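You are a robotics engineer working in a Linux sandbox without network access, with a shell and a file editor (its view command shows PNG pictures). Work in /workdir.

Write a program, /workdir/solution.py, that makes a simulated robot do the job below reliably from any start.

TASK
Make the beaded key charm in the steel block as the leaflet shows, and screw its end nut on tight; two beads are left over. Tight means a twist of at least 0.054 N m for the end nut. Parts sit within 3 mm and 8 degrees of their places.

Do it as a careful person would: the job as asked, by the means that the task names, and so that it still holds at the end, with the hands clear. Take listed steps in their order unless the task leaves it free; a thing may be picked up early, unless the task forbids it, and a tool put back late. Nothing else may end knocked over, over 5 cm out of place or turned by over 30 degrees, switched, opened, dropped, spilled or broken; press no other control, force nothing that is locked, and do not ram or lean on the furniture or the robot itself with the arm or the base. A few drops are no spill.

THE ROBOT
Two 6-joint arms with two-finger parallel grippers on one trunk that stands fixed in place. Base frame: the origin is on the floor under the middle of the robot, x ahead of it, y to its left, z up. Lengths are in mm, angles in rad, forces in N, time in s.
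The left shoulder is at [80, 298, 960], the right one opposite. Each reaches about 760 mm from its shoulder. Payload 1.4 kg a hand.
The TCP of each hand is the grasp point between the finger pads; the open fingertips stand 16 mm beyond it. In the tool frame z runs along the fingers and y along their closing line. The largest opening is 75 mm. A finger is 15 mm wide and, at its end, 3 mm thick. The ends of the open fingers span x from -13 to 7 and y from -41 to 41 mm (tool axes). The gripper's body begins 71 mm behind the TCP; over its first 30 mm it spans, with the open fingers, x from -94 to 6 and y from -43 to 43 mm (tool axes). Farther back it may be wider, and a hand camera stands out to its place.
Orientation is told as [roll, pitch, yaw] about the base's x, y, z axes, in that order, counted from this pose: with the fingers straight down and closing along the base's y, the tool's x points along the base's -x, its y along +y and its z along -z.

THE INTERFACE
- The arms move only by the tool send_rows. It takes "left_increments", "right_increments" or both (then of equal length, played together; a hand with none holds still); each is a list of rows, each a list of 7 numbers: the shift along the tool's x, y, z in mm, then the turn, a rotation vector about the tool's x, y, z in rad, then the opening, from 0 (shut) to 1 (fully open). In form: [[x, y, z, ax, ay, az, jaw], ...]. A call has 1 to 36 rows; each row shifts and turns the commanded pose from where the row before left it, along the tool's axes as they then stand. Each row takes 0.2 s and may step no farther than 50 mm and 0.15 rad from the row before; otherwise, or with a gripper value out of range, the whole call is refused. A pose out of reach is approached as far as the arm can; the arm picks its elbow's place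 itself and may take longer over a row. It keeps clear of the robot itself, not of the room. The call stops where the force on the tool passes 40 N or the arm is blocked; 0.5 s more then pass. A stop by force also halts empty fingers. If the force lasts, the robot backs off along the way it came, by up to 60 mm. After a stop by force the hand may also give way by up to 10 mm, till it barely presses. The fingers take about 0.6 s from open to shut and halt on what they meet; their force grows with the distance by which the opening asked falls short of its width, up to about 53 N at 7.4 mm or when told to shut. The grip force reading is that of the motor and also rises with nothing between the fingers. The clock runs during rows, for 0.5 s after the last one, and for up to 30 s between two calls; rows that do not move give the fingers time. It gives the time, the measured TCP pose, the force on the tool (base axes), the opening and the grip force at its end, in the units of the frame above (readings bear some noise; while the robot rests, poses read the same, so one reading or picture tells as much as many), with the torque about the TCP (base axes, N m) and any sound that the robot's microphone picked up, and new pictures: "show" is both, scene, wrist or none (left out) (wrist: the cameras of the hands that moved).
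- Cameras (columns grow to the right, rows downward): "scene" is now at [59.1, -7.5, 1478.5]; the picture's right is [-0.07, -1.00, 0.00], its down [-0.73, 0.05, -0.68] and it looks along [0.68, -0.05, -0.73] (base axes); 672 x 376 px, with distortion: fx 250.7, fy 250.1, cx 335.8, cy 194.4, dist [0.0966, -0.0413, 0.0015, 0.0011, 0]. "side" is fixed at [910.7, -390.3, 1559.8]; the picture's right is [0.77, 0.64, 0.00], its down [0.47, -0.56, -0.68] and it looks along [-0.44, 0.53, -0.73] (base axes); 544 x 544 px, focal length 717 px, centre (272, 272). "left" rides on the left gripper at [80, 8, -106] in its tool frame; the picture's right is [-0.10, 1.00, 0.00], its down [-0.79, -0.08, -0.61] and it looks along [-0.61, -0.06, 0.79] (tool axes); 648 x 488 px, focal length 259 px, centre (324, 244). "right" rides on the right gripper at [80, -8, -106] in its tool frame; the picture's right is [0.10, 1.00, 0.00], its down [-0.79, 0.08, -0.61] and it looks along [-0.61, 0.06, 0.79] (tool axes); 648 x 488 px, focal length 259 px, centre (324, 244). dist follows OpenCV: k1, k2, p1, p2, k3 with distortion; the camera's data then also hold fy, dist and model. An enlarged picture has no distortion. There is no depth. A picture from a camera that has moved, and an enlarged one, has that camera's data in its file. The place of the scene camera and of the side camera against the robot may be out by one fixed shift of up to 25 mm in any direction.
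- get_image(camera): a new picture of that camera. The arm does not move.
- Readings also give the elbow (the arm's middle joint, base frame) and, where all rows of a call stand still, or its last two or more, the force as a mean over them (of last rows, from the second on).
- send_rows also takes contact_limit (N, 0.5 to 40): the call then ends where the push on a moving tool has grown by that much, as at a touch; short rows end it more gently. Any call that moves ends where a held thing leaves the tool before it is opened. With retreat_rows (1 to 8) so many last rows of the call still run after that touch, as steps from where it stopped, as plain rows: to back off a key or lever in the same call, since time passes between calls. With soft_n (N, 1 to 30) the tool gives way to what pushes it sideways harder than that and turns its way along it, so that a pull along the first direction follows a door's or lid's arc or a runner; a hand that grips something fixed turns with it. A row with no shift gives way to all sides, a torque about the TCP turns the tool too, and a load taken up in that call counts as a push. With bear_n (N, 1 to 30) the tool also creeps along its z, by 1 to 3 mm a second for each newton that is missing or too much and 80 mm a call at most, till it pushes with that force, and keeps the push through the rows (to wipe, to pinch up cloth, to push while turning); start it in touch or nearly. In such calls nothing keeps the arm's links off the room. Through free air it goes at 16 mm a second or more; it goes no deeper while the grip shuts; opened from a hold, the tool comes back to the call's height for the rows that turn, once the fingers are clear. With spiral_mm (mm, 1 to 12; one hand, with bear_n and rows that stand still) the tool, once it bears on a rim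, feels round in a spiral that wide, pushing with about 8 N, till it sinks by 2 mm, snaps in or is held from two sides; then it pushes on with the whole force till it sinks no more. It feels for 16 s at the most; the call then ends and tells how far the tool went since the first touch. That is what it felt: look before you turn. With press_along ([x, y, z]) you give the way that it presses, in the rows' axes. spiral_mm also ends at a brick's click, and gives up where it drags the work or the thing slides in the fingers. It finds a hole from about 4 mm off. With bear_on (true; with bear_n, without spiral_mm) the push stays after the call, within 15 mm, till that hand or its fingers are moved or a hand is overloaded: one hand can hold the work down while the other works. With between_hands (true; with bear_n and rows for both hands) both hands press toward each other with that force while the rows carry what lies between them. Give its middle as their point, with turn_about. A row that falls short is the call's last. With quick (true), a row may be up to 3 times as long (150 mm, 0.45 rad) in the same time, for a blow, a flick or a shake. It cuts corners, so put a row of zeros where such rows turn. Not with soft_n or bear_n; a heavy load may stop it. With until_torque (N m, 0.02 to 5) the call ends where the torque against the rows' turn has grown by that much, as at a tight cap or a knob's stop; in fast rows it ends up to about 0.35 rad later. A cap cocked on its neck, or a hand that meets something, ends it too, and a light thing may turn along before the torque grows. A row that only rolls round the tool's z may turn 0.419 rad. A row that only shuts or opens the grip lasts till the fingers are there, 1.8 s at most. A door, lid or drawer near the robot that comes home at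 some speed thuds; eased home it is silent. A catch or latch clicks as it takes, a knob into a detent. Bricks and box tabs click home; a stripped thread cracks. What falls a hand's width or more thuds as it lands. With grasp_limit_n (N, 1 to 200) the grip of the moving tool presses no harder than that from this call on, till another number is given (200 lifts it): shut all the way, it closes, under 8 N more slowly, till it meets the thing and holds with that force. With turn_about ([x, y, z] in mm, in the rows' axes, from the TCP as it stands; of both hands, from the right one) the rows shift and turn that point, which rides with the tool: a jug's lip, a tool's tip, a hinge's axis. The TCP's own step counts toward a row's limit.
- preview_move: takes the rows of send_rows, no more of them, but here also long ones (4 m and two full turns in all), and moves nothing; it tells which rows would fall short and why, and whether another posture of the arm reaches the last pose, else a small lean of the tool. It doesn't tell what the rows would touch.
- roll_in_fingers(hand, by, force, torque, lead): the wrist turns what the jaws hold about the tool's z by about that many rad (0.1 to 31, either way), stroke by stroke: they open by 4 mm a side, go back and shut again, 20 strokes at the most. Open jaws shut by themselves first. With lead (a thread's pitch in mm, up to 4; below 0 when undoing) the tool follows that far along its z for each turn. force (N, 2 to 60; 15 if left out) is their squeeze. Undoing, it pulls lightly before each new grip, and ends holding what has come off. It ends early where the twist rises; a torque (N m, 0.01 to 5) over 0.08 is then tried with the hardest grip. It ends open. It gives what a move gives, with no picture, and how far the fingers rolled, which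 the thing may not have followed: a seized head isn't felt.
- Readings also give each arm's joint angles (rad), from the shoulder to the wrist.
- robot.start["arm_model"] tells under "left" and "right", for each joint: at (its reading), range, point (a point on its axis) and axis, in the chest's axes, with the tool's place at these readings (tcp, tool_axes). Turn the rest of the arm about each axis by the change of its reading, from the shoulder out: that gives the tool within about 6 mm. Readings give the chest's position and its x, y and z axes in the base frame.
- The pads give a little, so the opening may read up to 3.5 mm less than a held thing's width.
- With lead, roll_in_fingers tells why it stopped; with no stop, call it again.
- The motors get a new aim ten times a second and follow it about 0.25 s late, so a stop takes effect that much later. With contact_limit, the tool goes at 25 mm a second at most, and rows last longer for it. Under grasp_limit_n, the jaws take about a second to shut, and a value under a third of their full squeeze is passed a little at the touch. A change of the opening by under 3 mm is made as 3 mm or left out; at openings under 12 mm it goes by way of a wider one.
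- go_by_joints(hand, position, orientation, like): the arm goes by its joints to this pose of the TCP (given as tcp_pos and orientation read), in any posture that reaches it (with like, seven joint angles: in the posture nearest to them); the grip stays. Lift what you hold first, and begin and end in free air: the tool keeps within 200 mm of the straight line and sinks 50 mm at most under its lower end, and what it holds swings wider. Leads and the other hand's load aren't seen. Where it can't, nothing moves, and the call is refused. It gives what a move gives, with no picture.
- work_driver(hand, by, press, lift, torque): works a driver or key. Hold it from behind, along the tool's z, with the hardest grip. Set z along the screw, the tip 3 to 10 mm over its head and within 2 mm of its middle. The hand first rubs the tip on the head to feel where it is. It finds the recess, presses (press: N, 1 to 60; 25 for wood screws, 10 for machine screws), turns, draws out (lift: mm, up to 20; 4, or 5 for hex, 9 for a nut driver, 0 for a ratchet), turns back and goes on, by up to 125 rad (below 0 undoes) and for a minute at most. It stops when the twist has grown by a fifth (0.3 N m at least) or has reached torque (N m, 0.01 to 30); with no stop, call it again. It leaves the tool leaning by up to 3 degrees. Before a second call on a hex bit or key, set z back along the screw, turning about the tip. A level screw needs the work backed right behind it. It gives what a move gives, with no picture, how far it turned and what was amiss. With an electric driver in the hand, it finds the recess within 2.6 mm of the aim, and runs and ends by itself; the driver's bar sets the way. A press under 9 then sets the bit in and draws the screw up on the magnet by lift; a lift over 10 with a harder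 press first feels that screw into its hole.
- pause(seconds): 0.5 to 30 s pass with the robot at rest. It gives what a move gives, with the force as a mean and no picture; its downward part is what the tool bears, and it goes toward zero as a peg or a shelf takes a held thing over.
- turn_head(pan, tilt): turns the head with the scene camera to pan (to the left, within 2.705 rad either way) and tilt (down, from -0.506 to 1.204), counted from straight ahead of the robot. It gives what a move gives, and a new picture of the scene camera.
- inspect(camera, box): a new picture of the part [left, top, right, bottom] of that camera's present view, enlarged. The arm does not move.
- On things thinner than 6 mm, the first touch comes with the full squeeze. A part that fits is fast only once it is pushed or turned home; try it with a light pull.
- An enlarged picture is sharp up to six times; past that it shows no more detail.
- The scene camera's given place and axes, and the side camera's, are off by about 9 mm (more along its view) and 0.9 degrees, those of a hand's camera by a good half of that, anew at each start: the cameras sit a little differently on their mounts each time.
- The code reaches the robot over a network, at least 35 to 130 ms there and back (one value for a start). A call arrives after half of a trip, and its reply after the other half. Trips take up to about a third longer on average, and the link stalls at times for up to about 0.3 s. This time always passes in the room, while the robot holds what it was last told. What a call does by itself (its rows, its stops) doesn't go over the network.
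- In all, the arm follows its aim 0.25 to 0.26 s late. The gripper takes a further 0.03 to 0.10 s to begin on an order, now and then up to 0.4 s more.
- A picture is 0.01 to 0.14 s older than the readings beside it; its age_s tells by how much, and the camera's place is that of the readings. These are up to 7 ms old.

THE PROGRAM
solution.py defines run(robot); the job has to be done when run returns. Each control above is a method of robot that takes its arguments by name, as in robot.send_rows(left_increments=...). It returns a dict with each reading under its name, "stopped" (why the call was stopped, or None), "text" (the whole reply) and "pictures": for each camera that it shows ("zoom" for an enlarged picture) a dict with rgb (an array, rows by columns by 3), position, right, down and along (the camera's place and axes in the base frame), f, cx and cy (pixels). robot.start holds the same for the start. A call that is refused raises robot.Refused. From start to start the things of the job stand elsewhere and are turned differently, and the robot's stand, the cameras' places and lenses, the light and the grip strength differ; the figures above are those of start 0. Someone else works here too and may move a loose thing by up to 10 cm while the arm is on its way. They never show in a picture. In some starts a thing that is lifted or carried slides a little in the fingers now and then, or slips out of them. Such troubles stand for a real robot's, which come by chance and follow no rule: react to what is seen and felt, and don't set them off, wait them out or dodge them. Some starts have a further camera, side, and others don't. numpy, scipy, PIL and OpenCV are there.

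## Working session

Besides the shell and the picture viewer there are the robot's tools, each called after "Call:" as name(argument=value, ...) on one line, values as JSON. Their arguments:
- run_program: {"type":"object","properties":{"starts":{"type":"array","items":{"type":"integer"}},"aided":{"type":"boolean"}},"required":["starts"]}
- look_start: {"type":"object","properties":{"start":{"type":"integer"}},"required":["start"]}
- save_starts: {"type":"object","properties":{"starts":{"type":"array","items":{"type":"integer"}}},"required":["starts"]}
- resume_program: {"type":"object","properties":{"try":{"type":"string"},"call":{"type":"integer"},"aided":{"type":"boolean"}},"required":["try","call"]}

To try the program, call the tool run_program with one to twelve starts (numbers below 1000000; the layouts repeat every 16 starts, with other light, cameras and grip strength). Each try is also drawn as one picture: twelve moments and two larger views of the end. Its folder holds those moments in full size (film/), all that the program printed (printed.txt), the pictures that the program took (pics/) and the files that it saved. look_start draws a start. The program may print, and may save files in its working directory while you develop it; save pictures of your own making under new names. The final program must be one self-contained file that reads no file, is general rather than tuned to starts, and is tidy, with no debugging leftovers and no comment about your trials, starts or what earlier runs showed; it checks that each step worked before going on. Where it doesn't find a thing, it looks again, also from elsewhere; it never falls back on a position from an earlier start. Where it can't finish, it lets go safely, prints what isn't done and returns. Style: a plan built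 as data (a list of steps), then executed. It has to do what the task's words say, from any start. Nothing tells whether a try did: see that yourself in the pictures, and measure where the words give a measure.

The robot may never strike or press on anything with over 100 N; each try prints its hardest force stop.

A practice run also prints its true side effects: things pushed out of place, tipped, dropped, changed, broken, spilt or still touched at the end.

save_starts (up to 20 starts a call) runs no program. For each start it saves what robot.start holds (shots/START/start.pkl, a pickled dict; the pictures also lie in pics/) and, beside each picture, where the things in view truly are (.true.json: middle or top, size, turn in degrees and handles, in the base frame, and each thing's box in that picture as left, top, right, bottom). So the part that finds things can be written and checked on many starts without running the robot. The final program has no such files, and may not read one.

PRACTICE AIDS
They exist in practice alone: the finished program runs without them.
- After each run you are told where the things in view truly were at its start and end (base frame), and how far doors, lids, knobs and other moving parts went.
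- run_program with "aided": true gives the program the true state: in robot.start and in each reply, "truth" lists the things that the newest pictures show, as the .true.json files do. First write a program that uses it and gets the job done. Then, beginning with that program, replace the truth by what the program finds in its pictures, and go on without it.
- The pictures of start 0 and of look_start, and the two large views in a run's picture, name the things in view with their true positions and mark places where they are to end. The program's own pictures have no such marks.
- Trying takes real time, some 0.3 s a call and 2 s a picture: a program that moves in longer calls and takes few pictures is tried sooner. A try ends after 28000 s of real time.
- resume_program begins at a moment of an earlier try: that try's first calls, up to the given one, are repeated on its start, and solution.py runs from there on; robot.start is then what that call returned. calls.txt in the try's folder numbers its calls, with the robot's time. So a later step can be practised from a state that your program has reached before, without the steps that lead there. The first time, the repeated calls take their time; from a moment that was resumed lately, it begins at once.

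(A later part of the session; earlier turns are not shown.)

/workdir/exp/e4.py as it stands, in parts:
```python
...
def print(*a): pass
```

View /workdir/view/a.png

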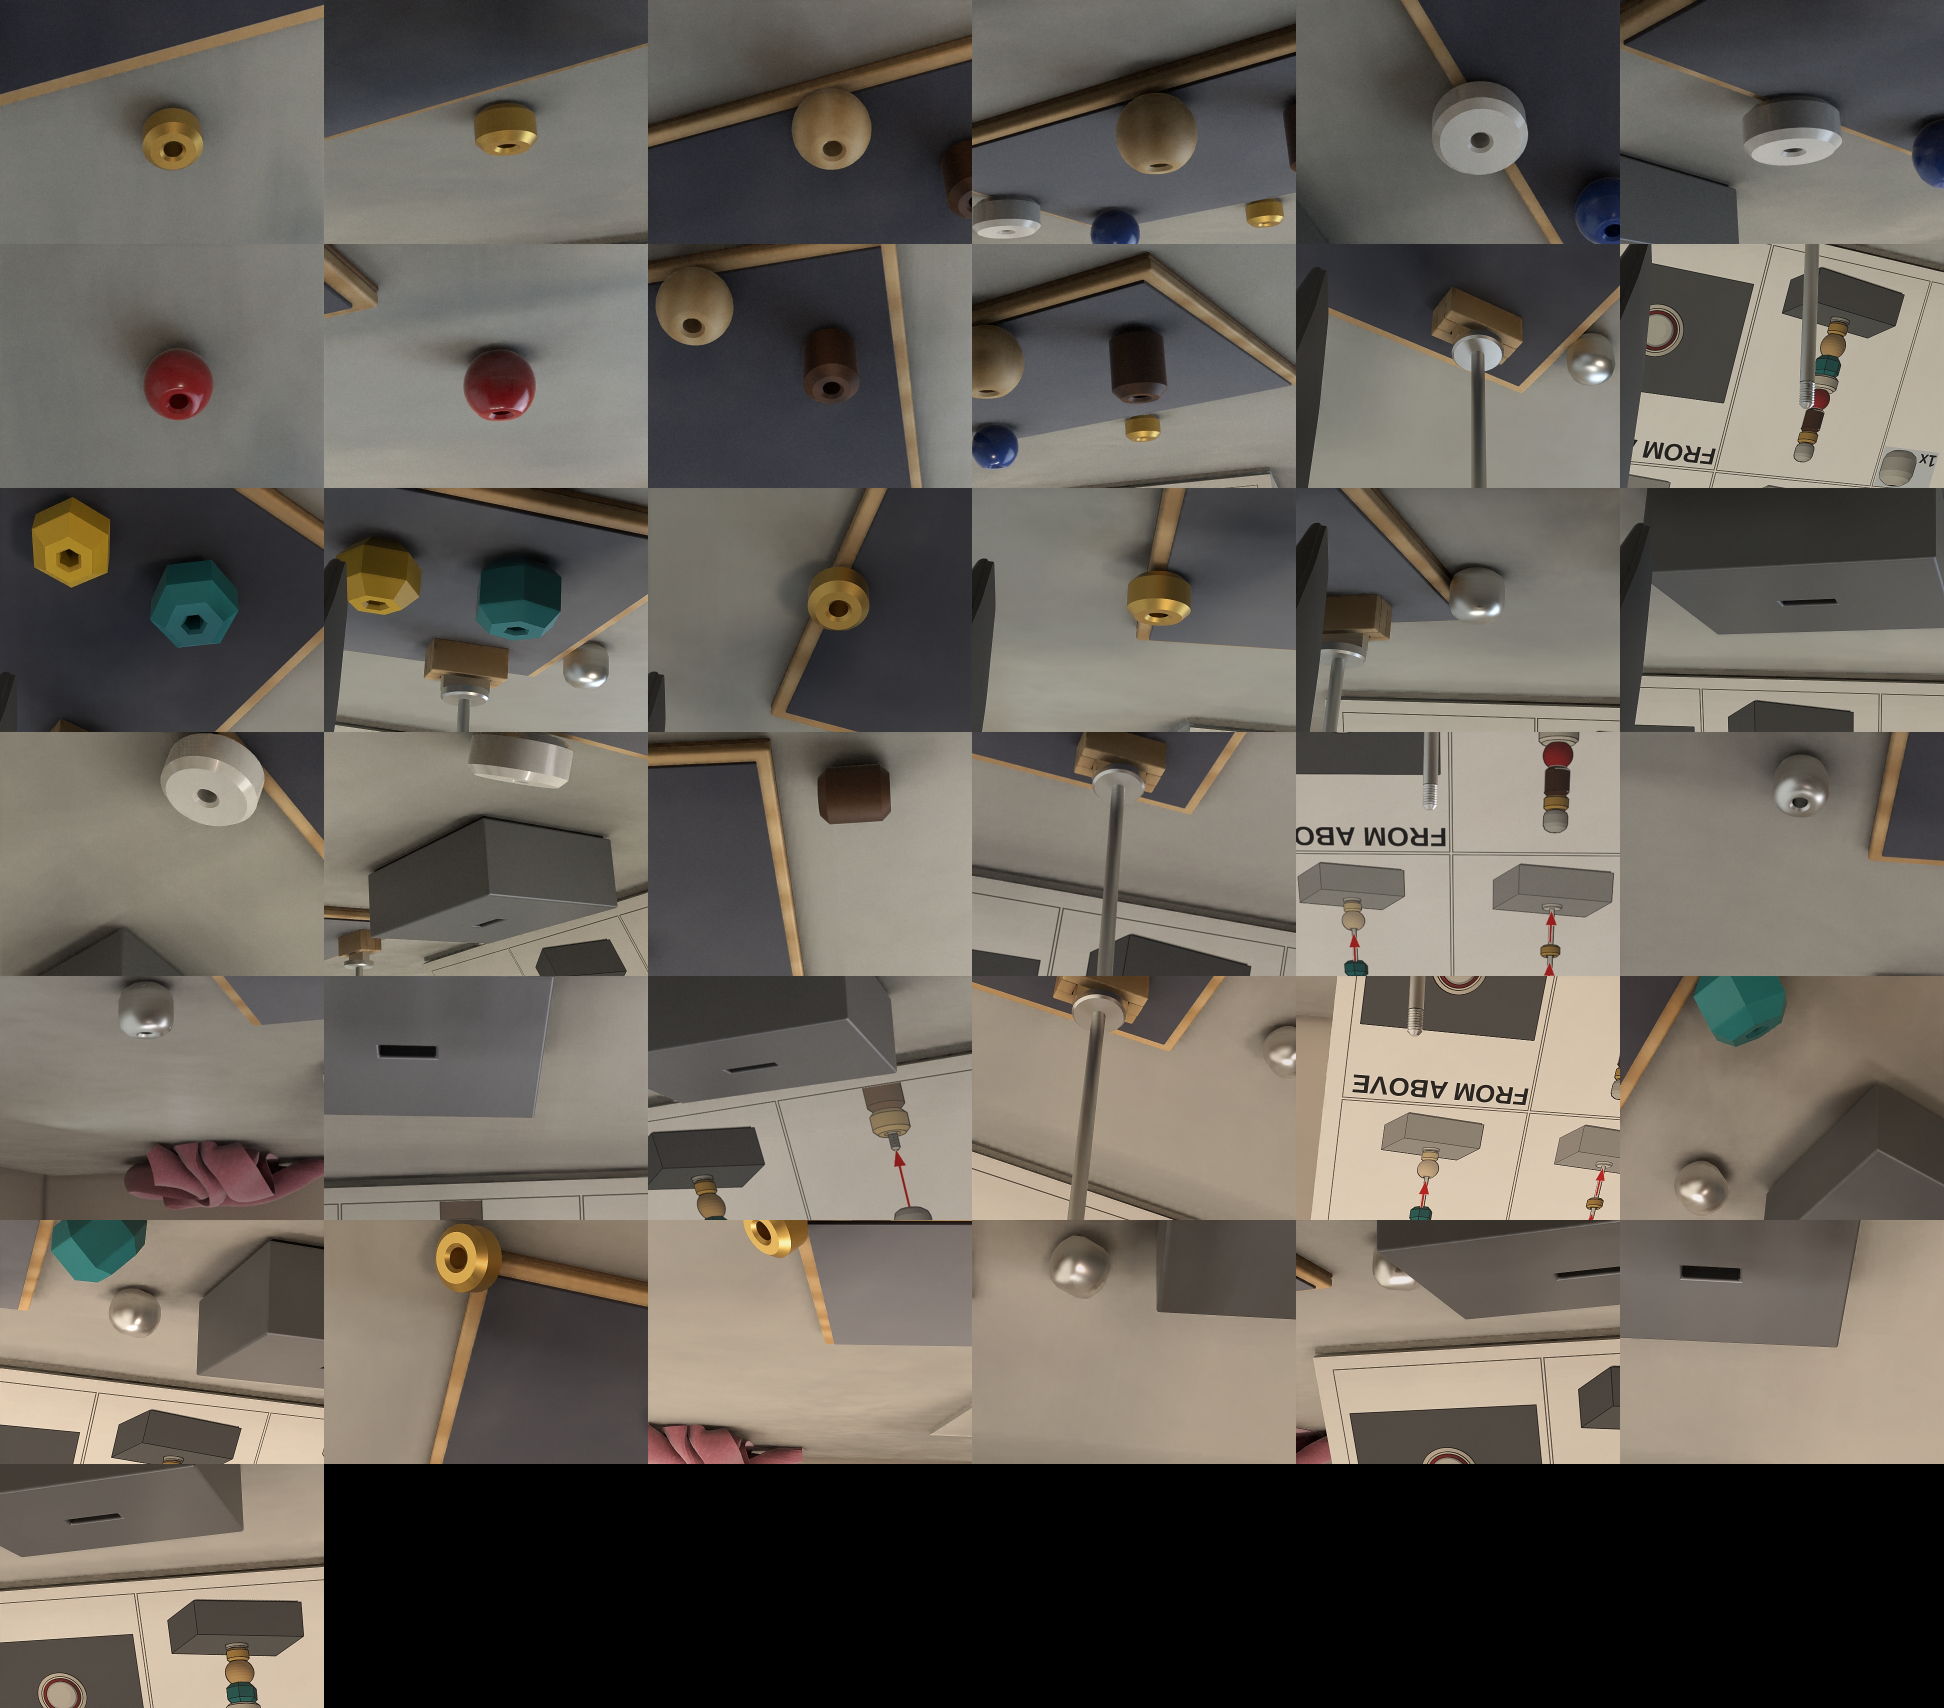

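```bash
cd /workdir && python3 - <<'E'
import pickle,numpy as np
s=pickle.load(open('shots/0/start.pkl','rb'))
print([k for k in s if k not in('pictures',)])
for j in s['arm_model']['left']['joints'] if 'joints' in s['arm_model']['left'] else s['arm_model']['left'].items(): print(j)
print({k:(v if k!='rgb' else v.shape) for k,v in s['pictures']['scene'].items()})
L=pickle.load(open('runs/007_start2/log.pkl','rb'))
for k,p in L[1]['pics'][:3]: print({a:(v if a!='rgb' else v.shape) for a,v in p.items()})
for i in range(16):
    s=pickle.load(open(f'shots/{i}/start.pkl','rb')); print(i,s['left_tcp_pos'],s['right_tcp_pos'],s['left_orientation'],s['right_orientation'],s['chest position'],s['left_opening'])
E
sed -n 1,200p exp/e4.py | head -40; cat tools/an4.py | head -40
```

```text
['stopped', 'text', 'time_s', 'left_tcp_pos', 'left_orientation', 'left_force', 'left_moment', 'left_opening', 'left_finger_force', 'left_joint angles', 'left_elbow', 'right_tcp_pos', 'right_orientation', 'right_force', 'right_moment', 'right_opening', 'right_finger_force', 'right_joint angles', 'right_elbow', 'chest position', 'chest axes', 'head pan, tilt', 'arm_model']
('at', [0.11484, 0.24679, 0.0, 1.60553, 1.26728, 1.58214, 0.11711])
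('range', [[-2.58309, 3.01942], [-1.53589, 2.05949], [0.0, 0.0], [0.03491, 3.05433], [-1.53589, 1.53589], [0.03491, 3.10669], [-2.05949, 2.05949]])
('point', [[60.0, 300.0, -40.9], [79.9, 297.7, 0.0], [79.9, 297.7, 0.0], [143.9, 290.3, 256.0], [394.3, 261.4, 245.6], [435.1, 256.7, 172.5], [396.7, 261.6, 136.3]])
('axis', [[0.0, 0.0, -1.0], [0.1146, 0.9934, 0.0], [0.0, 0.0, 0.0], [0.1146, 0.9934, 0.0], [0.1146, 0.9934, 0.0], [0.9932, -0.1146, 0.022], [-0.0232, -0.0087, 0.9997]])
('slides', [False, False, False, False, False, False, False])
('tcp', [355.8, 262.6, 4.3])
('tool_axes', [[-0.9997, -0.0023, -0.0232], [-0.0025, 1.0, 0.0087], [0.0232, 0.0087, -0.9997]])
{'position': array([  59.1,   -7.5, 1478.5]), 'right': array([-0.0712, -0.9975,  0.    ]), 'down': array([-0.7302,  0.0522, -0.6812]), 'along': array([ 0.6795, -0.0485, -0.7321]), 'f': 250.7, 'cx': 335.8, 'cy': 194.4, 'fy': 250.1, 'dist': array([ 0.0966, -0.0413,  0.0015,  0.0011,  0.    ]), 'model': 'radial', 'age_s': 0.025, 'rgb': (376, 672, 3)}
{'position': array([ 4.410e+01, -1.000e-01,  1.461e+03]), 'right': array([-0.0012, -1.    ,  0.    ]), 'down': array([-0.8414,  0.001 , -0.5404]), 'along': array([ 5.404e-01, -7.000e-04, -8.414e-01]), 'f': 300.7, 'cx': 335.8, 'cy': 194.4, 'fy': 299.9, 'dist': array([ 0.0966, -0.0413,  0.0015,  0.0011,  0.    ]), 'model': 'radial', 'age_s': 0.109, 'rgb': (376, 672, 3)}
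{'position': array([ 4.410e+01, -1.000e-01,  1.461e+03]), 'right': array([-0.0012, -1.    ,  0.    ]), 'down': array([-0.8414,  0.001 , -0.5404]), 'along': array([ 5.404e-01, -7.000e-04, -8.414e-01]), 'f': 1277.8, 'cx': 831.8, 'cy': 294.1, 'age_s': 0.096, 'rgb': (378, 672, 3)}
{'position': array([ 4.4100e+01, -1.0000e-01,  1.4609e+03]), 'right': array([-0.0012, -1.    ,  0.    ]), 'down': array([-0.8414,  0.001 , -0.5404]), 'along': array([ 5.404e-01, -7.000e-04, -8.414e-01]), 'f': 1271.8, 'cx': 381.2, 'cy': 293.7, 'age_s': 0.093, 'rgb': (378, 672, 3)}
0 [355.9, 262.4, 964.3] [291.4, -413.8, 1001.3] [0.009, -0.022, 0.001] [-0.018, 0.012, 0.0] [-0.0, -0.2, 959.9] 75.0
1 [258.7, 468.0, 963.9] [266.8, -460.4, 1015.3] [0.014, 0.004, 0.001] [-0.011, -0.002, 0.0] [-0.0, -0.1, 960.0] 75.1
2 [344.6, 191.6, 965.4] [274.9, -442.3, 963.0] [-0.007, 0.0, 0.0] [-0.019, 0.004, -0.002] [-0.1, 0.0, 960.0] 75.1
3 [263.1, 460.5, 1003.3] [304.2, -129.9, 965.0] [0.021, -0.002, 0.002] [-0.005, 0.017, 0.003] [0.1, -0.0, 959.9] 75.0
4 [246.2, 483.0, 995.2] [274.8, -443.1, 964.0] [0.021, 0.002, 0.002] [-0.021, 0.004, -0.002] [-0.1, -0.1, 960.1] 75.2
5 [217.6, 507.6, 964.1] [295.9, -411.9, 999.5] [0.015, 0.01, 0.002] [-0.009, -0.003, -0.002] [0.0, 0.1, 960.0] 75.1
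6 [321.7, 225.2, 965.1] [281.9, -436.1, 996.0] [0.012, 0.019, -0.001] [-0.023, 0.002, -0.004] [-0.0, 0.1, 960.2] 74.9
7 [266.8, 459.5, 962.4] [298.5, -149.8, 964.7] [0.017, 0.005, 0.003] [0.009, 0.002, 0.0] [0.1, 0.1, 960.0] 75.0
8 [315.8, 235.8, 965.0] [271.9, -18.4, 965.1] [-0.005, 0.002, 0.0] [0.005, 0.002, 0.003] [-0.1, -0.0, 960.0] 75.1
9 [282.5, 179.1, 1029.6] [283.8, -428.9, 962.0] [-0.007, -0.007, -0.002] [-0.017, 0.005, 0.0] [-0.0, -0.0, 959.9] 74.9
10 [326.2, 222.0, 989.1] [281.6, -431.1, 963.2] [-0.005, 0.002, 0.002] [-0.01, 0.005, 0.0] [0.0, 0.0, 959.9] 75.0
11 [284.8, 270.3, 1027.5] [299.3, -397.7, 962.2] [-0.007, 0.014, 0.002] [-0.005, 0.007, 0.0] [-0.1, 0.0, 959.9] 75.0
12 [232.0, 498.7, 1020.7] [286.8, -425.0, 964.1] [0.026, -0.004, -0.002] [-0.014, 0.0, -0.003] [-0.2, -0.0, 960.0] 74.9
13 [350.4, 291.1, 963.6] [299.9, -395.5, 962.4] [0.005, -0.002, 0.0] [-0.014, 0.009, -0.002] [0.1, -0.1, 959.8] 74.9
14 [247.4, 478.3, 998.3] [274.7, -448.0, 965.5] [0.007, 0.005, -0.012] [-0.017, 0.003, -0.003] [0.1, 0.1, 960.1] 75.0
15 [319.3, 95.6, 965.4] [297.4, -151.7, 1030.0] [-0.005, 0.002, -0.001] [0.009, -0.002, 0.0] [0.0, 0.0, 960.0] 74.9
def run(robot):
    L=Arm(robot,'left'); p0=np.array([500,68,905.]); R=ori(-27,35)
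    jgo(L,p0,R,'arrive',still=0)
    for i in range(10):
        L.last=robot.pause(seconds=0.5 if i<6 else 3); LOG.append(dict(tag='pause',h='left',p=L.p,R=L.R,r=L.last))
    for n in (1,3,8):
        for i in range(4):
            L.send(L.rows(p0+[0,0,10],R,n=1)+L.rows(p0,R,n=n),f'cycle{n}')
    for step,n in ((2,1),(4,2),(12,6),(12,12)):
      for rep in range(2):
        L.send(L.rows(p0+[0,0,10],R,n=1)+L.rows(p0,R,n=3),'top')
        for i in range(1,12//step+1): L.go(p0-[0,0,step*i],n=n,tag=f'down{step}/{n}')
    # decaying dither in joint space
    q0=ik('left',p0,R)
    for rep in range(6):
        q1=q0+np.random.default_rng(rep).normal(0,.004,6); rows=[]
        for a in (.02,-.016,.012,-.009,.006,-.003,0): rows+=L.rows(*fk('left',q1+a*np.array([.5,.8,-1,1,.8,.8])),n=1)
        L.send(rows,'dither')
    # single joint steps
    for j in range(6):
        q=ik('left',L.p,L.R)
        for i in range(8):
            q[j]+=.002; L.send(L.rows(*fk('left',q),n=1),f'j{j}')
    pickle.dump(LOG,open('log.pkl','wb'))
def print(*a): pass
from an2 import *
D=pickle.load(open('view/cams.pkl','rb'))
def fk2(h,q,E):
    # E: 7x6 small errors before every joint & at the end
    p=np.array([60,300*SIDE[h],960.]);R=np.eye(3)
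    steps=[(rz,[20,0,0]),(ry,[0,0,L1]),(ry,[245,0,60]),(ry,[0,0,-74]),(rx,[0,0,0]),(rz,[-44,0,-166.3])]
    for i,(f,t) in enumerate(steps):
        p=p+R@E[i,:3];R=R@ex(E[i,3:])@f(q[i]);p=p+R@t
    return p,R@R0
for d in ('runs/004_start0','runs/004_start16'):
  for h in SIDE:
    S=[s for s in D if s[0]==d and s[1]==h and s[5]>110]
    pre=[]
    for _,_,e,(C,R),(Ct,Rt_),n in S:
        p=np.array(e['r'][h+'_tcp_pos']);Rt=rpy(e['r'][h+'_orientation']);q=ik(h,p,Rt)
        pre.append((q,Rt.T@(C-p),Rt.T@R,grav(h,q),np.clip((q-ik(h,e['p'],e['R']))/0.005,-1,1),Ct,Rt_))
    for mode in ('off base','off comp base','off comp bl base','off comp bl base tilt'):
        def pred(x,q,c,Rc,t,sg):
            dq=x[:6].copy();E=np.zeros((6,6))
            if 'comp' in mode: dq+=x[12:18]*t
            if 'bl' in mode: dq+=x[18:24]*sg
            if 'gain' in mode: dq+=x[24:30]*q
            if 'rot' in mode: E[:,3:]=x[30:48].reshape(6,3)
            if 'tr' in mode: E[:,:3]=x[48:66].reshape(6,3)
            if 'base' in mode: E[0,:3]=x[48:51]*4
            if 'tilt' in mode: E[0,3:5]=x[30:32]
            p2,R2=fk2(h,q+dq,E); return p2+R2@(c+x[6:9]),R2@ex(x[9:12])@Rc
        sc=np.r_[[.05]*6,[4]*3,[.008]*3,[.01]*6,[.005]*6,[.02]*6,[.03]*18,[5]*18]
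        def f(x):
            o=[]
            for q,c,Rc,t,sg,Ct,Rt in pre:
                C,R=pred(x,q,c,Rc,t,sg); o.append(np.r_[C-Ct,rv(R@Rt.T)*250])
            return np.r_[np.concatenate(o),x/sc]
        r=least_squares(f,np.zeros(66),x_scale=sc,max_nfev=6); x=r.x; e=r.fun[:-66].reshape(-1,6)
        print(d[-7:],h[0],len(S),mode,'| pos',np.sqrt((e[:,:3]**2).mean(0)),'deg',np.degrees(np.sqrt((e[:,3:]**2).mean(0))/250),'off',np.degrees(x[:6]))
        print('    cam',x[6:9],np.degrees(x[9:12]),'comp',x[13:17]*1000,'bl',x[18:24]*1000,'base',x[48:51]*4,np.degrees(x[30:32]))
```

```bash
mkdir -p /workdir/src /workdir/dev && cd /workdir && cat > src/10_geometry.py <<'E'
"""Makes the beaded key charm: bar into the block, seven beads onto it, end nut screwed tight.

The head camera finds the things. Each arm's true geometry is then measured against the block and
the boards. Every part is measured again from close by before it is taken, and once more in the
fingers, by both hand cameras, before it is put in its place. Lengths are in mm.
"""
from dataclasses import dataclass, field

import cv2
import numpy as np
from numpy.lib.stride_tricks import sliding_window_view
from scipy.optimize import least_squares, linear_sum_assignment
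from scipy.spatial.transform import Rotation

# ---------------------------------------------------------------------------------- geometry

EYE = np.eye(3)
UP = EYE[2]
DOWNWARD = np.diag([-1.0, 1.0, -1.0])
TABLE = 740.0
rad = np.radians


class Trouble(Exception):
    """A step did not work; it may work when it is tried afresh."""


def norm(v):
    return np.linalg.norm(v, axis=-1)


def unit(v):
    return v / np.maximum(norm(v), 1e-9)[..., None]


def dot(a, b):
    return (a * b).sum(-1)


def rotate(R, v):
    return np.einsum('...ij,...j->...i', R, v)


def about(axis, angle):
    """Turns about the x (0), y (1) or z (2) axis, by one angle or by an array of them."""
    R = np.zeros(np.shape(angle) + (3, 3))
    i, j = (axis + 1) % 3, (axis + 2) % 3
    R[..., axis, axis] = 1
    R[..., i, i] = R[..., j, j] = np.cos(angle)
    R[..., j, i] = np.sin(angle)
    R[..., i, j] = -R[..., j, i]
    return R


def turn(vector):
    return Rotation.from_rotvec(vector).as_matrix()


def turn_of(R):
    return Rotation.from_matrix(R).as_rotvec()


def swing(a, b):
    """The shortest turn that takes the direction a to the direction b."""
    axis = np.cross(a, b)
    return turn(unit(axis) * np.arctan2(norm(axis), dot(a, b))[..., None])


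def degrees_between(a, b):
    return np.degrees(np.arccos(np.clip(dot(unit(a), unit(b)), -1, 1)))


def heading(v):
    return np.arctan2(v[..., 1], v[..., 0])


def hand(yaw, lean, roll=0.0):
    """Tool axes for fingers that lean out of the vertical toward the heading yaw (all in rad)."""
    return about(2, yaw) @ about(1, -np.asarray(lean)) @ about(0, roll) @ DOWNWARD


def grid(*ranges):
    """All combinations of the ranges, as one flat array for each."""
    return [g.ravel() for g in np.meshgrid(*ranges, indexing='ij')]


class Pose:
    """A rigid frame, or an array of them: place p and axes R."""

    def __init__(self, p, R=EYE):
        p, R = np.asarray(p, float), np.asarray(R, float)
        count = np.broadcast_shapes(p.shape[:-1], R.shape[:-2])
        self.p, self.R = np.broadcast_to(p, count + (3,)), np.broadcast_to(R, count + (3, 3))

    def __matmul__(self, other):
        return Pose(self.p + rotate(self.R, other.p), self.R @ other.R)

    def __getitem__(self, index):
        return Pose(self.p[index], self.R[index])

    def __len__(self):
        return len(self.p)

    @property
    def z(self):
        return self.R[..., 2]

    def inverse(self):
        back = np.swapaxes(self.R, -1, -2)
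        return Pose(-rotate(back, self.p), back)

    def at(self, point):
        return self.p + rotate(self.R, np.asarray(point, float))

    def place(self, points):
        return self.p[..., None, :] + points @ np.swapaxes(self.R, -1, -2)

    def local(self, points):
        return (points - self.p) @ self.R

    def moved(self, shift):
        return Pose(self.p + shift, self.R)

    def turned(self, R, centre):
        return Pose(centre + rotate(R, self.p - centre), R @ self.R)

    def nudged(self, step):
        """Shifted by step[:3] and turned by step[3:], both in the frame's own axes."""
        return self @ Pose(step[:3], turn(step[3:]))

    def toward(self, other, share):
        return Pose(self.p + share * (other.p - self.p), self.R @ turn(share * turn_of(self.R.T @ other.R)))


# ---------------------------------------------------------------------------------- the arms

SIDES = {'left': 1, 'right': -1}
SHOULDER, UPPER_ARM, FOREARM, WRIST = 20.0, 264.0, np.array([245.0, 0, 60]), 74.0
FLANGE_TO_TCP = np.array([-44.0, 0, -166.3])
JOINT_LOW = np.array([-2.0, -1.536, -1.536, -3.107, -1.536, -2.059])
JOINT_HIGH = np.array([2.0, 2.059, 1.3, -0.035, 1.536, 2.059])
FULL_OPENING = 75.0


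def arm_base(side):
    return np.array([60.0, 300.0 * SIDES[side], 960.0])


def arm_chain(side, q):
    """Shoulder, elbow, both wrist joints and the tool's pose at the joint angles q."""
    R = about(2, q[..., 0])
    points = [arm_base(side) + SHOULDER * R[..., 0]]
    for joint, link in ((1, UPPER_ARM * UP), (2, FOREARM), (3, -WRIST * UP)):
        R = R @ about(1, q[..., joint])
        points.append(points[-1] + R @ link)
    R = R @ about(0, q[..., 4]) @ about(2, q[..., 5])
    return points, Pose(points[-1] + R @ FLANGE_TO_TCP, R @ DOWNWARD)


def tool_at(side, q):
    return arm_chain(side, q)[1]


def joints_for(side, tool):
    """Joint angles, elbow up, that put the tool at a pose; nan where it is out of reach."""
    wrist = tool.at(FLANGE_TO_TCP) - arm_base(side)
    yaw = heading(wrist)
    M = about(2, -yaw) @ tool.R @ DOWNWARD
    pitch = np.arctan2(M[..., 0, 2], M[..., 2, 2])
    out = norm(wrist[..., :2]) - SHOULDER + WRIST * np.sin(pitch)
    rise = wrist[..., 2] + WRIST * np.cos(pitch)
    forearm = norm(FOREARM)
    cosine = (out ** 2 + rise ** 2 - UPPER_ARM ** 2 - forearm ** 2) / (2 * UPPER_ARM * forearm)
    bend = np.arccos(np.where(np.abs(cosine) <= 1, cosine, np.nan))
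    shoulder = np.arctan2(out, rise) - np.arctan2(forearm * np.sin(bend), UPPER_ARM + forearm * np.cos(bend))
    elbow = bend - np.arctan2(FOREARM[0], FOREARM[2])
    return np.stack([yaw, shoulder, elbow, pitch - shoulder - elbow, np.arcsin(np.clip(-M[..., 1, 2], -1, 1)),
                     np.arctan2(M[..., 1, 0], M[..., 1, 1])], -1)


def joint_room(q):
    """How far, in rad, the tightest joint is from its limit or the elbow from being stretched."""
    low = np.where(np.arange(6) == 2, -1.05, JOINT_LOW)
    return np.nan_to_num(np.minimum(q - low, JOINT_HIGH - q).min(-1), nan=-1.0)


@dataclass
class Calibration:
    """How an arm and its camera truly stand, against what the readings tell."""
    side: str
    offsets: np.ndarray = field(default_factory=lambda: np.zeros(6))
    shift: np.ndarray = field(default_factory=lambda: np.zeros(3))
    mount: np.ndarray = field(default_factory=lambda: np.zeros(6))

    def tool(self, q):
        return tool_at(self.side, q + self.offsets).moved(self.shift)

    def joints(self, tool):
        return joints_for(self.side, tool.moved(-self.shift)) - self.offsets

    def camera(self, q, mounted):
        return self.tool(q) @ mounted.nudged(self.mount)
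E
cat > dev/collect1.py <<'E'
import pickle
def pose_of(r,h):
    o=r[h+'_orientation']; return Pose(r[h+'_tcp_pos'],about(2,o[2])@about(1,o[1])@about(0,o[0])@DOWNWARD)
def run(robot):
    aim={h:Pose(pose_of(robot.start,h).p,DOWNWARD) for h in SIDES}; D={'head':[],'cal':[]}
    def rows(h,q1):
        q0=joints_for(h,aim[h]); n=int(max(np.abs(q1-q0).max()/.11,norm(tool_at(h,q1).p-aim[h].p)/38,norm(turn_of(aim[h].R.T@tool_at(h,q1).R))/.125))+1; out=[]
        for i in range(1,n+1):
            t=tool_at(h,q0+(q1-q0)*i/n); d=aim[h].inverse()@t; k=int(max(norm(d.p)/49,norm(turn_of(d.R))/.148))+1; a=aim[h]
            for j in range(1,k+1):
                b=a.toward(t,j/k); d=aim[h].inverse()@b; out.append([*map(float,d.p),*map(float,turn_of(d.R)),1.0]); aim[h]=b
        return out+[[0,0,0,0,0,0,1.0]]
    def go(h,q,**kw):
        rs=rows(h,q)
        for i in range(0,len(rs),36): r=robot.send_rows(**{h+'_increments':rs[i:i+36]},**(kw if i+36>=len(rs) else {}))
        return r
    home={h:joints_for(h,Pose([230,460*s,1000],DOWNWARD)) for h,s in SIDES.items()}
    for h in SIDES: go(h,home[h])
    r=robot.turn_head(pan=0,tilt=1.0); pic=r['pictures']['scene']; D['wide']=pic; T=r['truth']; D['truth']=T
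    def zoom(P,w):
        X=np.array([pic['right'],pic['down'],pic['along']])@(np.array(P)-pic['position']); x=X[:2]/X[2]; q=x@x; x=x*(1+pic['dist'][0]*q+pic['dist'][1]*q*q)
        w=int(w*pic['f']); h=round(w*378/672); u=np.clip(x[0]*pic['f']+pic['cx'],w/2,672-w/2); v=np.clip(x[1]*pic['f']+pic['cy'],h/2,376-h/2)
        z=robot.inspect(camera='scene',box=[int(u-w/2),int(v-h/2),int(u-w/2)+w,int(v-h/2)+h]); D['head'].append(z['pictures']['zoom'])
    zoom([570,20,740],1.25)
    C={t['name']:np.array(t['centre']) for t in T}; B=C['slotted steel block']
    for x in (75,-100):
        for y in (270,0,-270): zoom(B+[x,y,0],.42)
    for h,s in SIDES.items():
        board=C['bead board' if s>0 else 'bar board']; t=B+.35*(board-B); psi=heading(t-arm_base(h))
        for yaw,lean,roll,dist in ((0,0,0,330),(55,25,0,340),(85,5,0,330),(0,45,0,400),(-55,25,0,340),(-85,5,0,330),(0,20,0,300)):
            R=hand(psi+rad(yaw*s),rad(lean),rad(roll)); ray=R@[-np.sin(rad(14)),0,np.cos(rad(14))]
            for d in range(dist,700,10):
                tool=Pose(t-ray*d-R@[80,8*s,-106],R); q=joints_for(h,tool)
                if tool.p[2]>935 and joint_room(q)>.1: break
            else: print('skip',h,yaw,lean); continue
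            r=go(h,q,show='wrist'); D['cal'].append((h,{k:v for k,v in r.items() if k!='pictures'},r['pictures'][h]))
        go(h,home[h])
    pickle.dump(D,open('data.pkl','wb'))
E
cat src/10_geometry.py dev/collect1.py > solution.py; python3 - <<'E'
exec(open('/workdir/solution.py').read())
q=np.array([[.1,.4,.2,-1.,.3,.5],[.1,.6,-.2,-1.4,-.3,1.5]]); print(joints_for('left',tool_at('left',q)))
import pickle
s=pickle.load(open('/workdir/shots/0/start.pkl','rb')); print(joints_for('left',pose_of(s,'left')),s['left_joint angles'])
for B in ([462,-32,754],[562,118,754],[512,68,754],[562,-32,754]):
  for h,s in SIDES.items():
    t=np.array(B)+[0,63*s,0]; psi=heading(t-arm_base(h)); o=[]
    for yaw,lean,roll,dist in ((0,0,0,330),(55,25,0,340),(85,5,0,330),(0,45,0,400),(-55,25,0,340),(-85,5,0,330),(0,20,0,300)):
            R=hand(psi+rad(yaw*s),rad(lean),rad(roll)); ray=R@[-np.sin(rad(14)),0,np.cos(rad(14))]
            for d in range(dist,700,10):
                tool=Pose(t-ray*d-R@[80,8*s,-106],R); q=joints_for(h,tool)
                if tool.p[2]>935 and joint_room(q)>.1: o.append((d,tool.p.round().astype(int).tolist())); break
            else: o.append(None)
    print(B,h,o)
E
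```

```text
[[ 0.1  0.4  0.2 -1.   0.3  0.5]
 [ 0.1  0.6 -0.2 -1.4 -0.3  1.5]]
[-0.11564045  0.24848898  0.03287012 -0.30216247  0.01149894  0.11661984] [0.115, 0.246, 0.0, 1.606, 1.267, 1.581, 0.117]
[462, -32, 754] left [None, (340, [375, -11, 956]), None, (400, [282, 142, 942]), (340, [452, 127, 956]), None, (310, [406, 59, 939])]
[462, -32, 754] right [None, (340, [380, -43, 956]), None, (400, [270, -184, 942]), (340, [441, -190, 956]), None, (310, [403, -116, 939])]
[562, 118, 754] left [None, (340, [495, 111, 956]), None, (400, [355, 222, 942]), (340, [519, 268, 956]), None, (310, [500, 187, 939])]
[562, 118, 754] right [None, None, None, (400, [385, -60, 942]), None, None, None]
[512, 68, 754] left [None, (340, [437, 70, 956]), None, (400, [311, 198, 942]), (340, [480, 223, 956]), None, (310, [451, 145, 939])]
[512, 68, 754] right [None, None, None, (400, [332, -107, 942]), (340, [502, -92, 956]), None, (310, [456, -23, 939])]
[562, -32, 754] left [None, None, None, (400, [372, 124, 942]), None, None, (310, [504, 53, 939])]
[562, -32, 754] right [None, None, None, (400, [363, -167, 942]), (340, [533, -187, 956]), None, (310, [502, -111, 939])]
```

```bash
cd /workdir && python3 - <<'E'
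s=open('dev/collect1.py').read()
a=s.index("        board=C['bead board'"); b=s.index("            r=go(h,q,show='wrist')")
s=s[:a]+"""        for q in stations(h,B,C['bead board' if s>0 else 'bar board'],home[h]):
"""+s[b:]
s=s.replace("def run(robot):","""def stations(h,B,board,home):
    s=SIDES[h]; A=np.array([[-.1*s,1,0],[-.79,-.08*s,-.61],[-.61,-.06*s,.79]]).T
    x,y,z,yaw,lean,roll=grid(np.arange(240,481,40),np.arange(-40,321,60)*s,(945,1010),rad(np.arange(-120,121,20)),rad((0,15,30,45,60)),rad((-15,0,15)))
    tool=Pose(np.stack([x,y,z],-1),hand(yaw,lean,roll)); q=joints_for(h,tool); cam=tool@Pose([80,8*s,-106],A); ok=joint_room(q)>.15
    for P,m in ((B,45),(board,35)):
        X=cam.inverse().at(P); u,v=(X[:,:2]/X[:,2:]*259+[324,244]).T
        ok&=(X[:,2]>0)&(np.abs(u-324)<260)&(v>m)&(v<205-m)&(norm(X)<430)&(unit(P-cam.p)[:,2]<-.5)
    q=q[ok]; w=np.array([1.5,1.5,1.5,1,1,.6]); out=[q[np.argmax(norm((q-q.mean(0))*w))]]
    while len(out)<6: out.append(q[np.argmax(norm((q[:,None]-np.array(out))*w).min(1))])
    tour=[home]
    while out: tour.append(out.pop(int(np.argmin(np.abs(np.array(out)-tour[-1]).max(1)))))
    return tour[1:]
def run(robot):""")
open('dev/collect1.py','w').write(s)
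E
cat src/10_geometry.py dev/collect1.py > solution.py; python3 - <<'E'
exec(open('/workdir/solution.py').read())
np.set_printoptions(precision=2,suppress=True)
for B in ([462,-32,754],[562,118,754],[562,-32,754]):
  for h,s in SIDES.items():
    B=np.array(B,float); print(B,h)
    for q in stations(h,B,B+[-20,180*s,-10],joints_for(h,Pose([230,460*s,1000],DOWNWARD))): print('  ',q,tool_at(h,q).p.round())
E
```

```text
[462. -32. 754.] left
   [-0.48 -0.51  0.94 -1.19  0.34  0.59] [320. 200. 945.]
   [-0.39  0.05  0.11 -0.52 -0.02  0.71] [ 360.  140. 1010.]
   [-1.05  0.69 -0.51 -0.19  0.58  1.12] [320. -40. 945.]
   [-0.35  0.83 -0.75 -0.25 -0.2   0.72] [480.  80. 945.]
   [-1.28  0.19  0.27 -0.41  0.82  1.89] [240.  20. 945.]
   [-0.13  0.2   0.19 -0.46 -0.58 -1.88] [400. 200. 945.]
[462. -32. 754.] right
   [-0.01 -0.38  0.88 -1.27  0.27  0.01] [ 360. -260.  945.]
   [ 0.04  0.24  0.12 -0.36 -0.   -0.73] [ 360. -260.  945.]
   [ 0.87  0.74 -0.62 -0.32 -0.49 -1.17] [400.  40. 945.]
   [ 1.1   0.32  0.11 -0.86 -0.68 -0.95] [320.  40. 945.]
   [ 1.11 -0.29  0.73 -0.57 -0.81 -1.64] [ 240. -140.  945.]
   [ 0.1   0.52 -0.24 -0.32  0.58  1.91] [ 480. -200.  945.]
[562. 118. 754.] left
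   [ 0.19  0.42 -0.08 -0.67 -0.49 -0.52] [480. 320. 945.]
   [-0.57  0.87 -0.84 -0.22  0.31  0.23] [480.  80. 945.]
   [-0.11  0.39 -0.36 -0.22  0.19  0.79] [ 440.  260. 1010.]
   [-0.77  0.21  0.25 -0.56  0.81  1.18] [360. 140. 945.]
   [-0.06  0.04  0.37 -0.76  0.11  1.05] [400. 260. 945.]
   [-0.26 -0.36  0.87 -1.33 -0.08  0.18] [360. 200. 945.]
[562. 118. 754.] right
   [ 0.48  0.16  0.38 -1.31  0.15  0.15] [440. -80. 945.]
   [ 0.72  0.55 -0.25 -0.87 -0.12 -0.61] [440.  40. 945.]
   [ 0.23  0.73 -0.58 -0.3   0.22 -0.59] [ 480. -140.  945.]
   [ 0.96  0.7  -0.73 -0.22 -0.75 -1.21] [ 400.   40. 1010.]
   [ 0.96  0.3   0.14 -0.73 -0.78 -1.44] [360. -20. 945.]
   [ 0.7   0.06  0.49 -1.24 -0.48 -0.76] [400. -80. 945.]
[562. -32. 754.] left
   [-0.58  0.6  -0.61 -0.25  0.01 -1.52] [ 480.   80. 1010.]
   [-0.54 -0.08  0.64 -1.31  0.37  0.63] [400. 140. 945.]
   [-0.78  0.43 -0.07 -0.92  0.16  0.67] [400. -40. 945.]
   [-0.09  0.57 -0.31 -0.45 -0.18  0.81] [480. 200. 945.]
   [-0.96  0.58 -0.28 -0.21  0.78  1.7 ] [360.  20. 945.]
   [-0.86  0.13  0.28 -0.51  0.57  1.81] [320.  80. 945.]
[562. -32. 754.] right
   [ 0.4   0.73 -0.85 -0.22  0.14 -0.39] [ 480.  -80. 1010.]
   [ 0.11  0.3  -0.19 -0.36  0.1  -1.17] [ 440. -200. 1010.]
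   [ 0.83  0.89 -0.8  -0.46 -0.71 -1.04] [480.  40. 945.]
   [ 0.86  0.14  0.33 -0.47 -0.82 -1.32] [ 320. -140.  945.]
   [ 0.22 -0.19  0.75 -1.37  0.11 -0.15] [ 400. -200.  945.]
   [ 0.46  0.45 -0.38 -0.33  0.02  1.64] [ 480. -140. 1010.]
```

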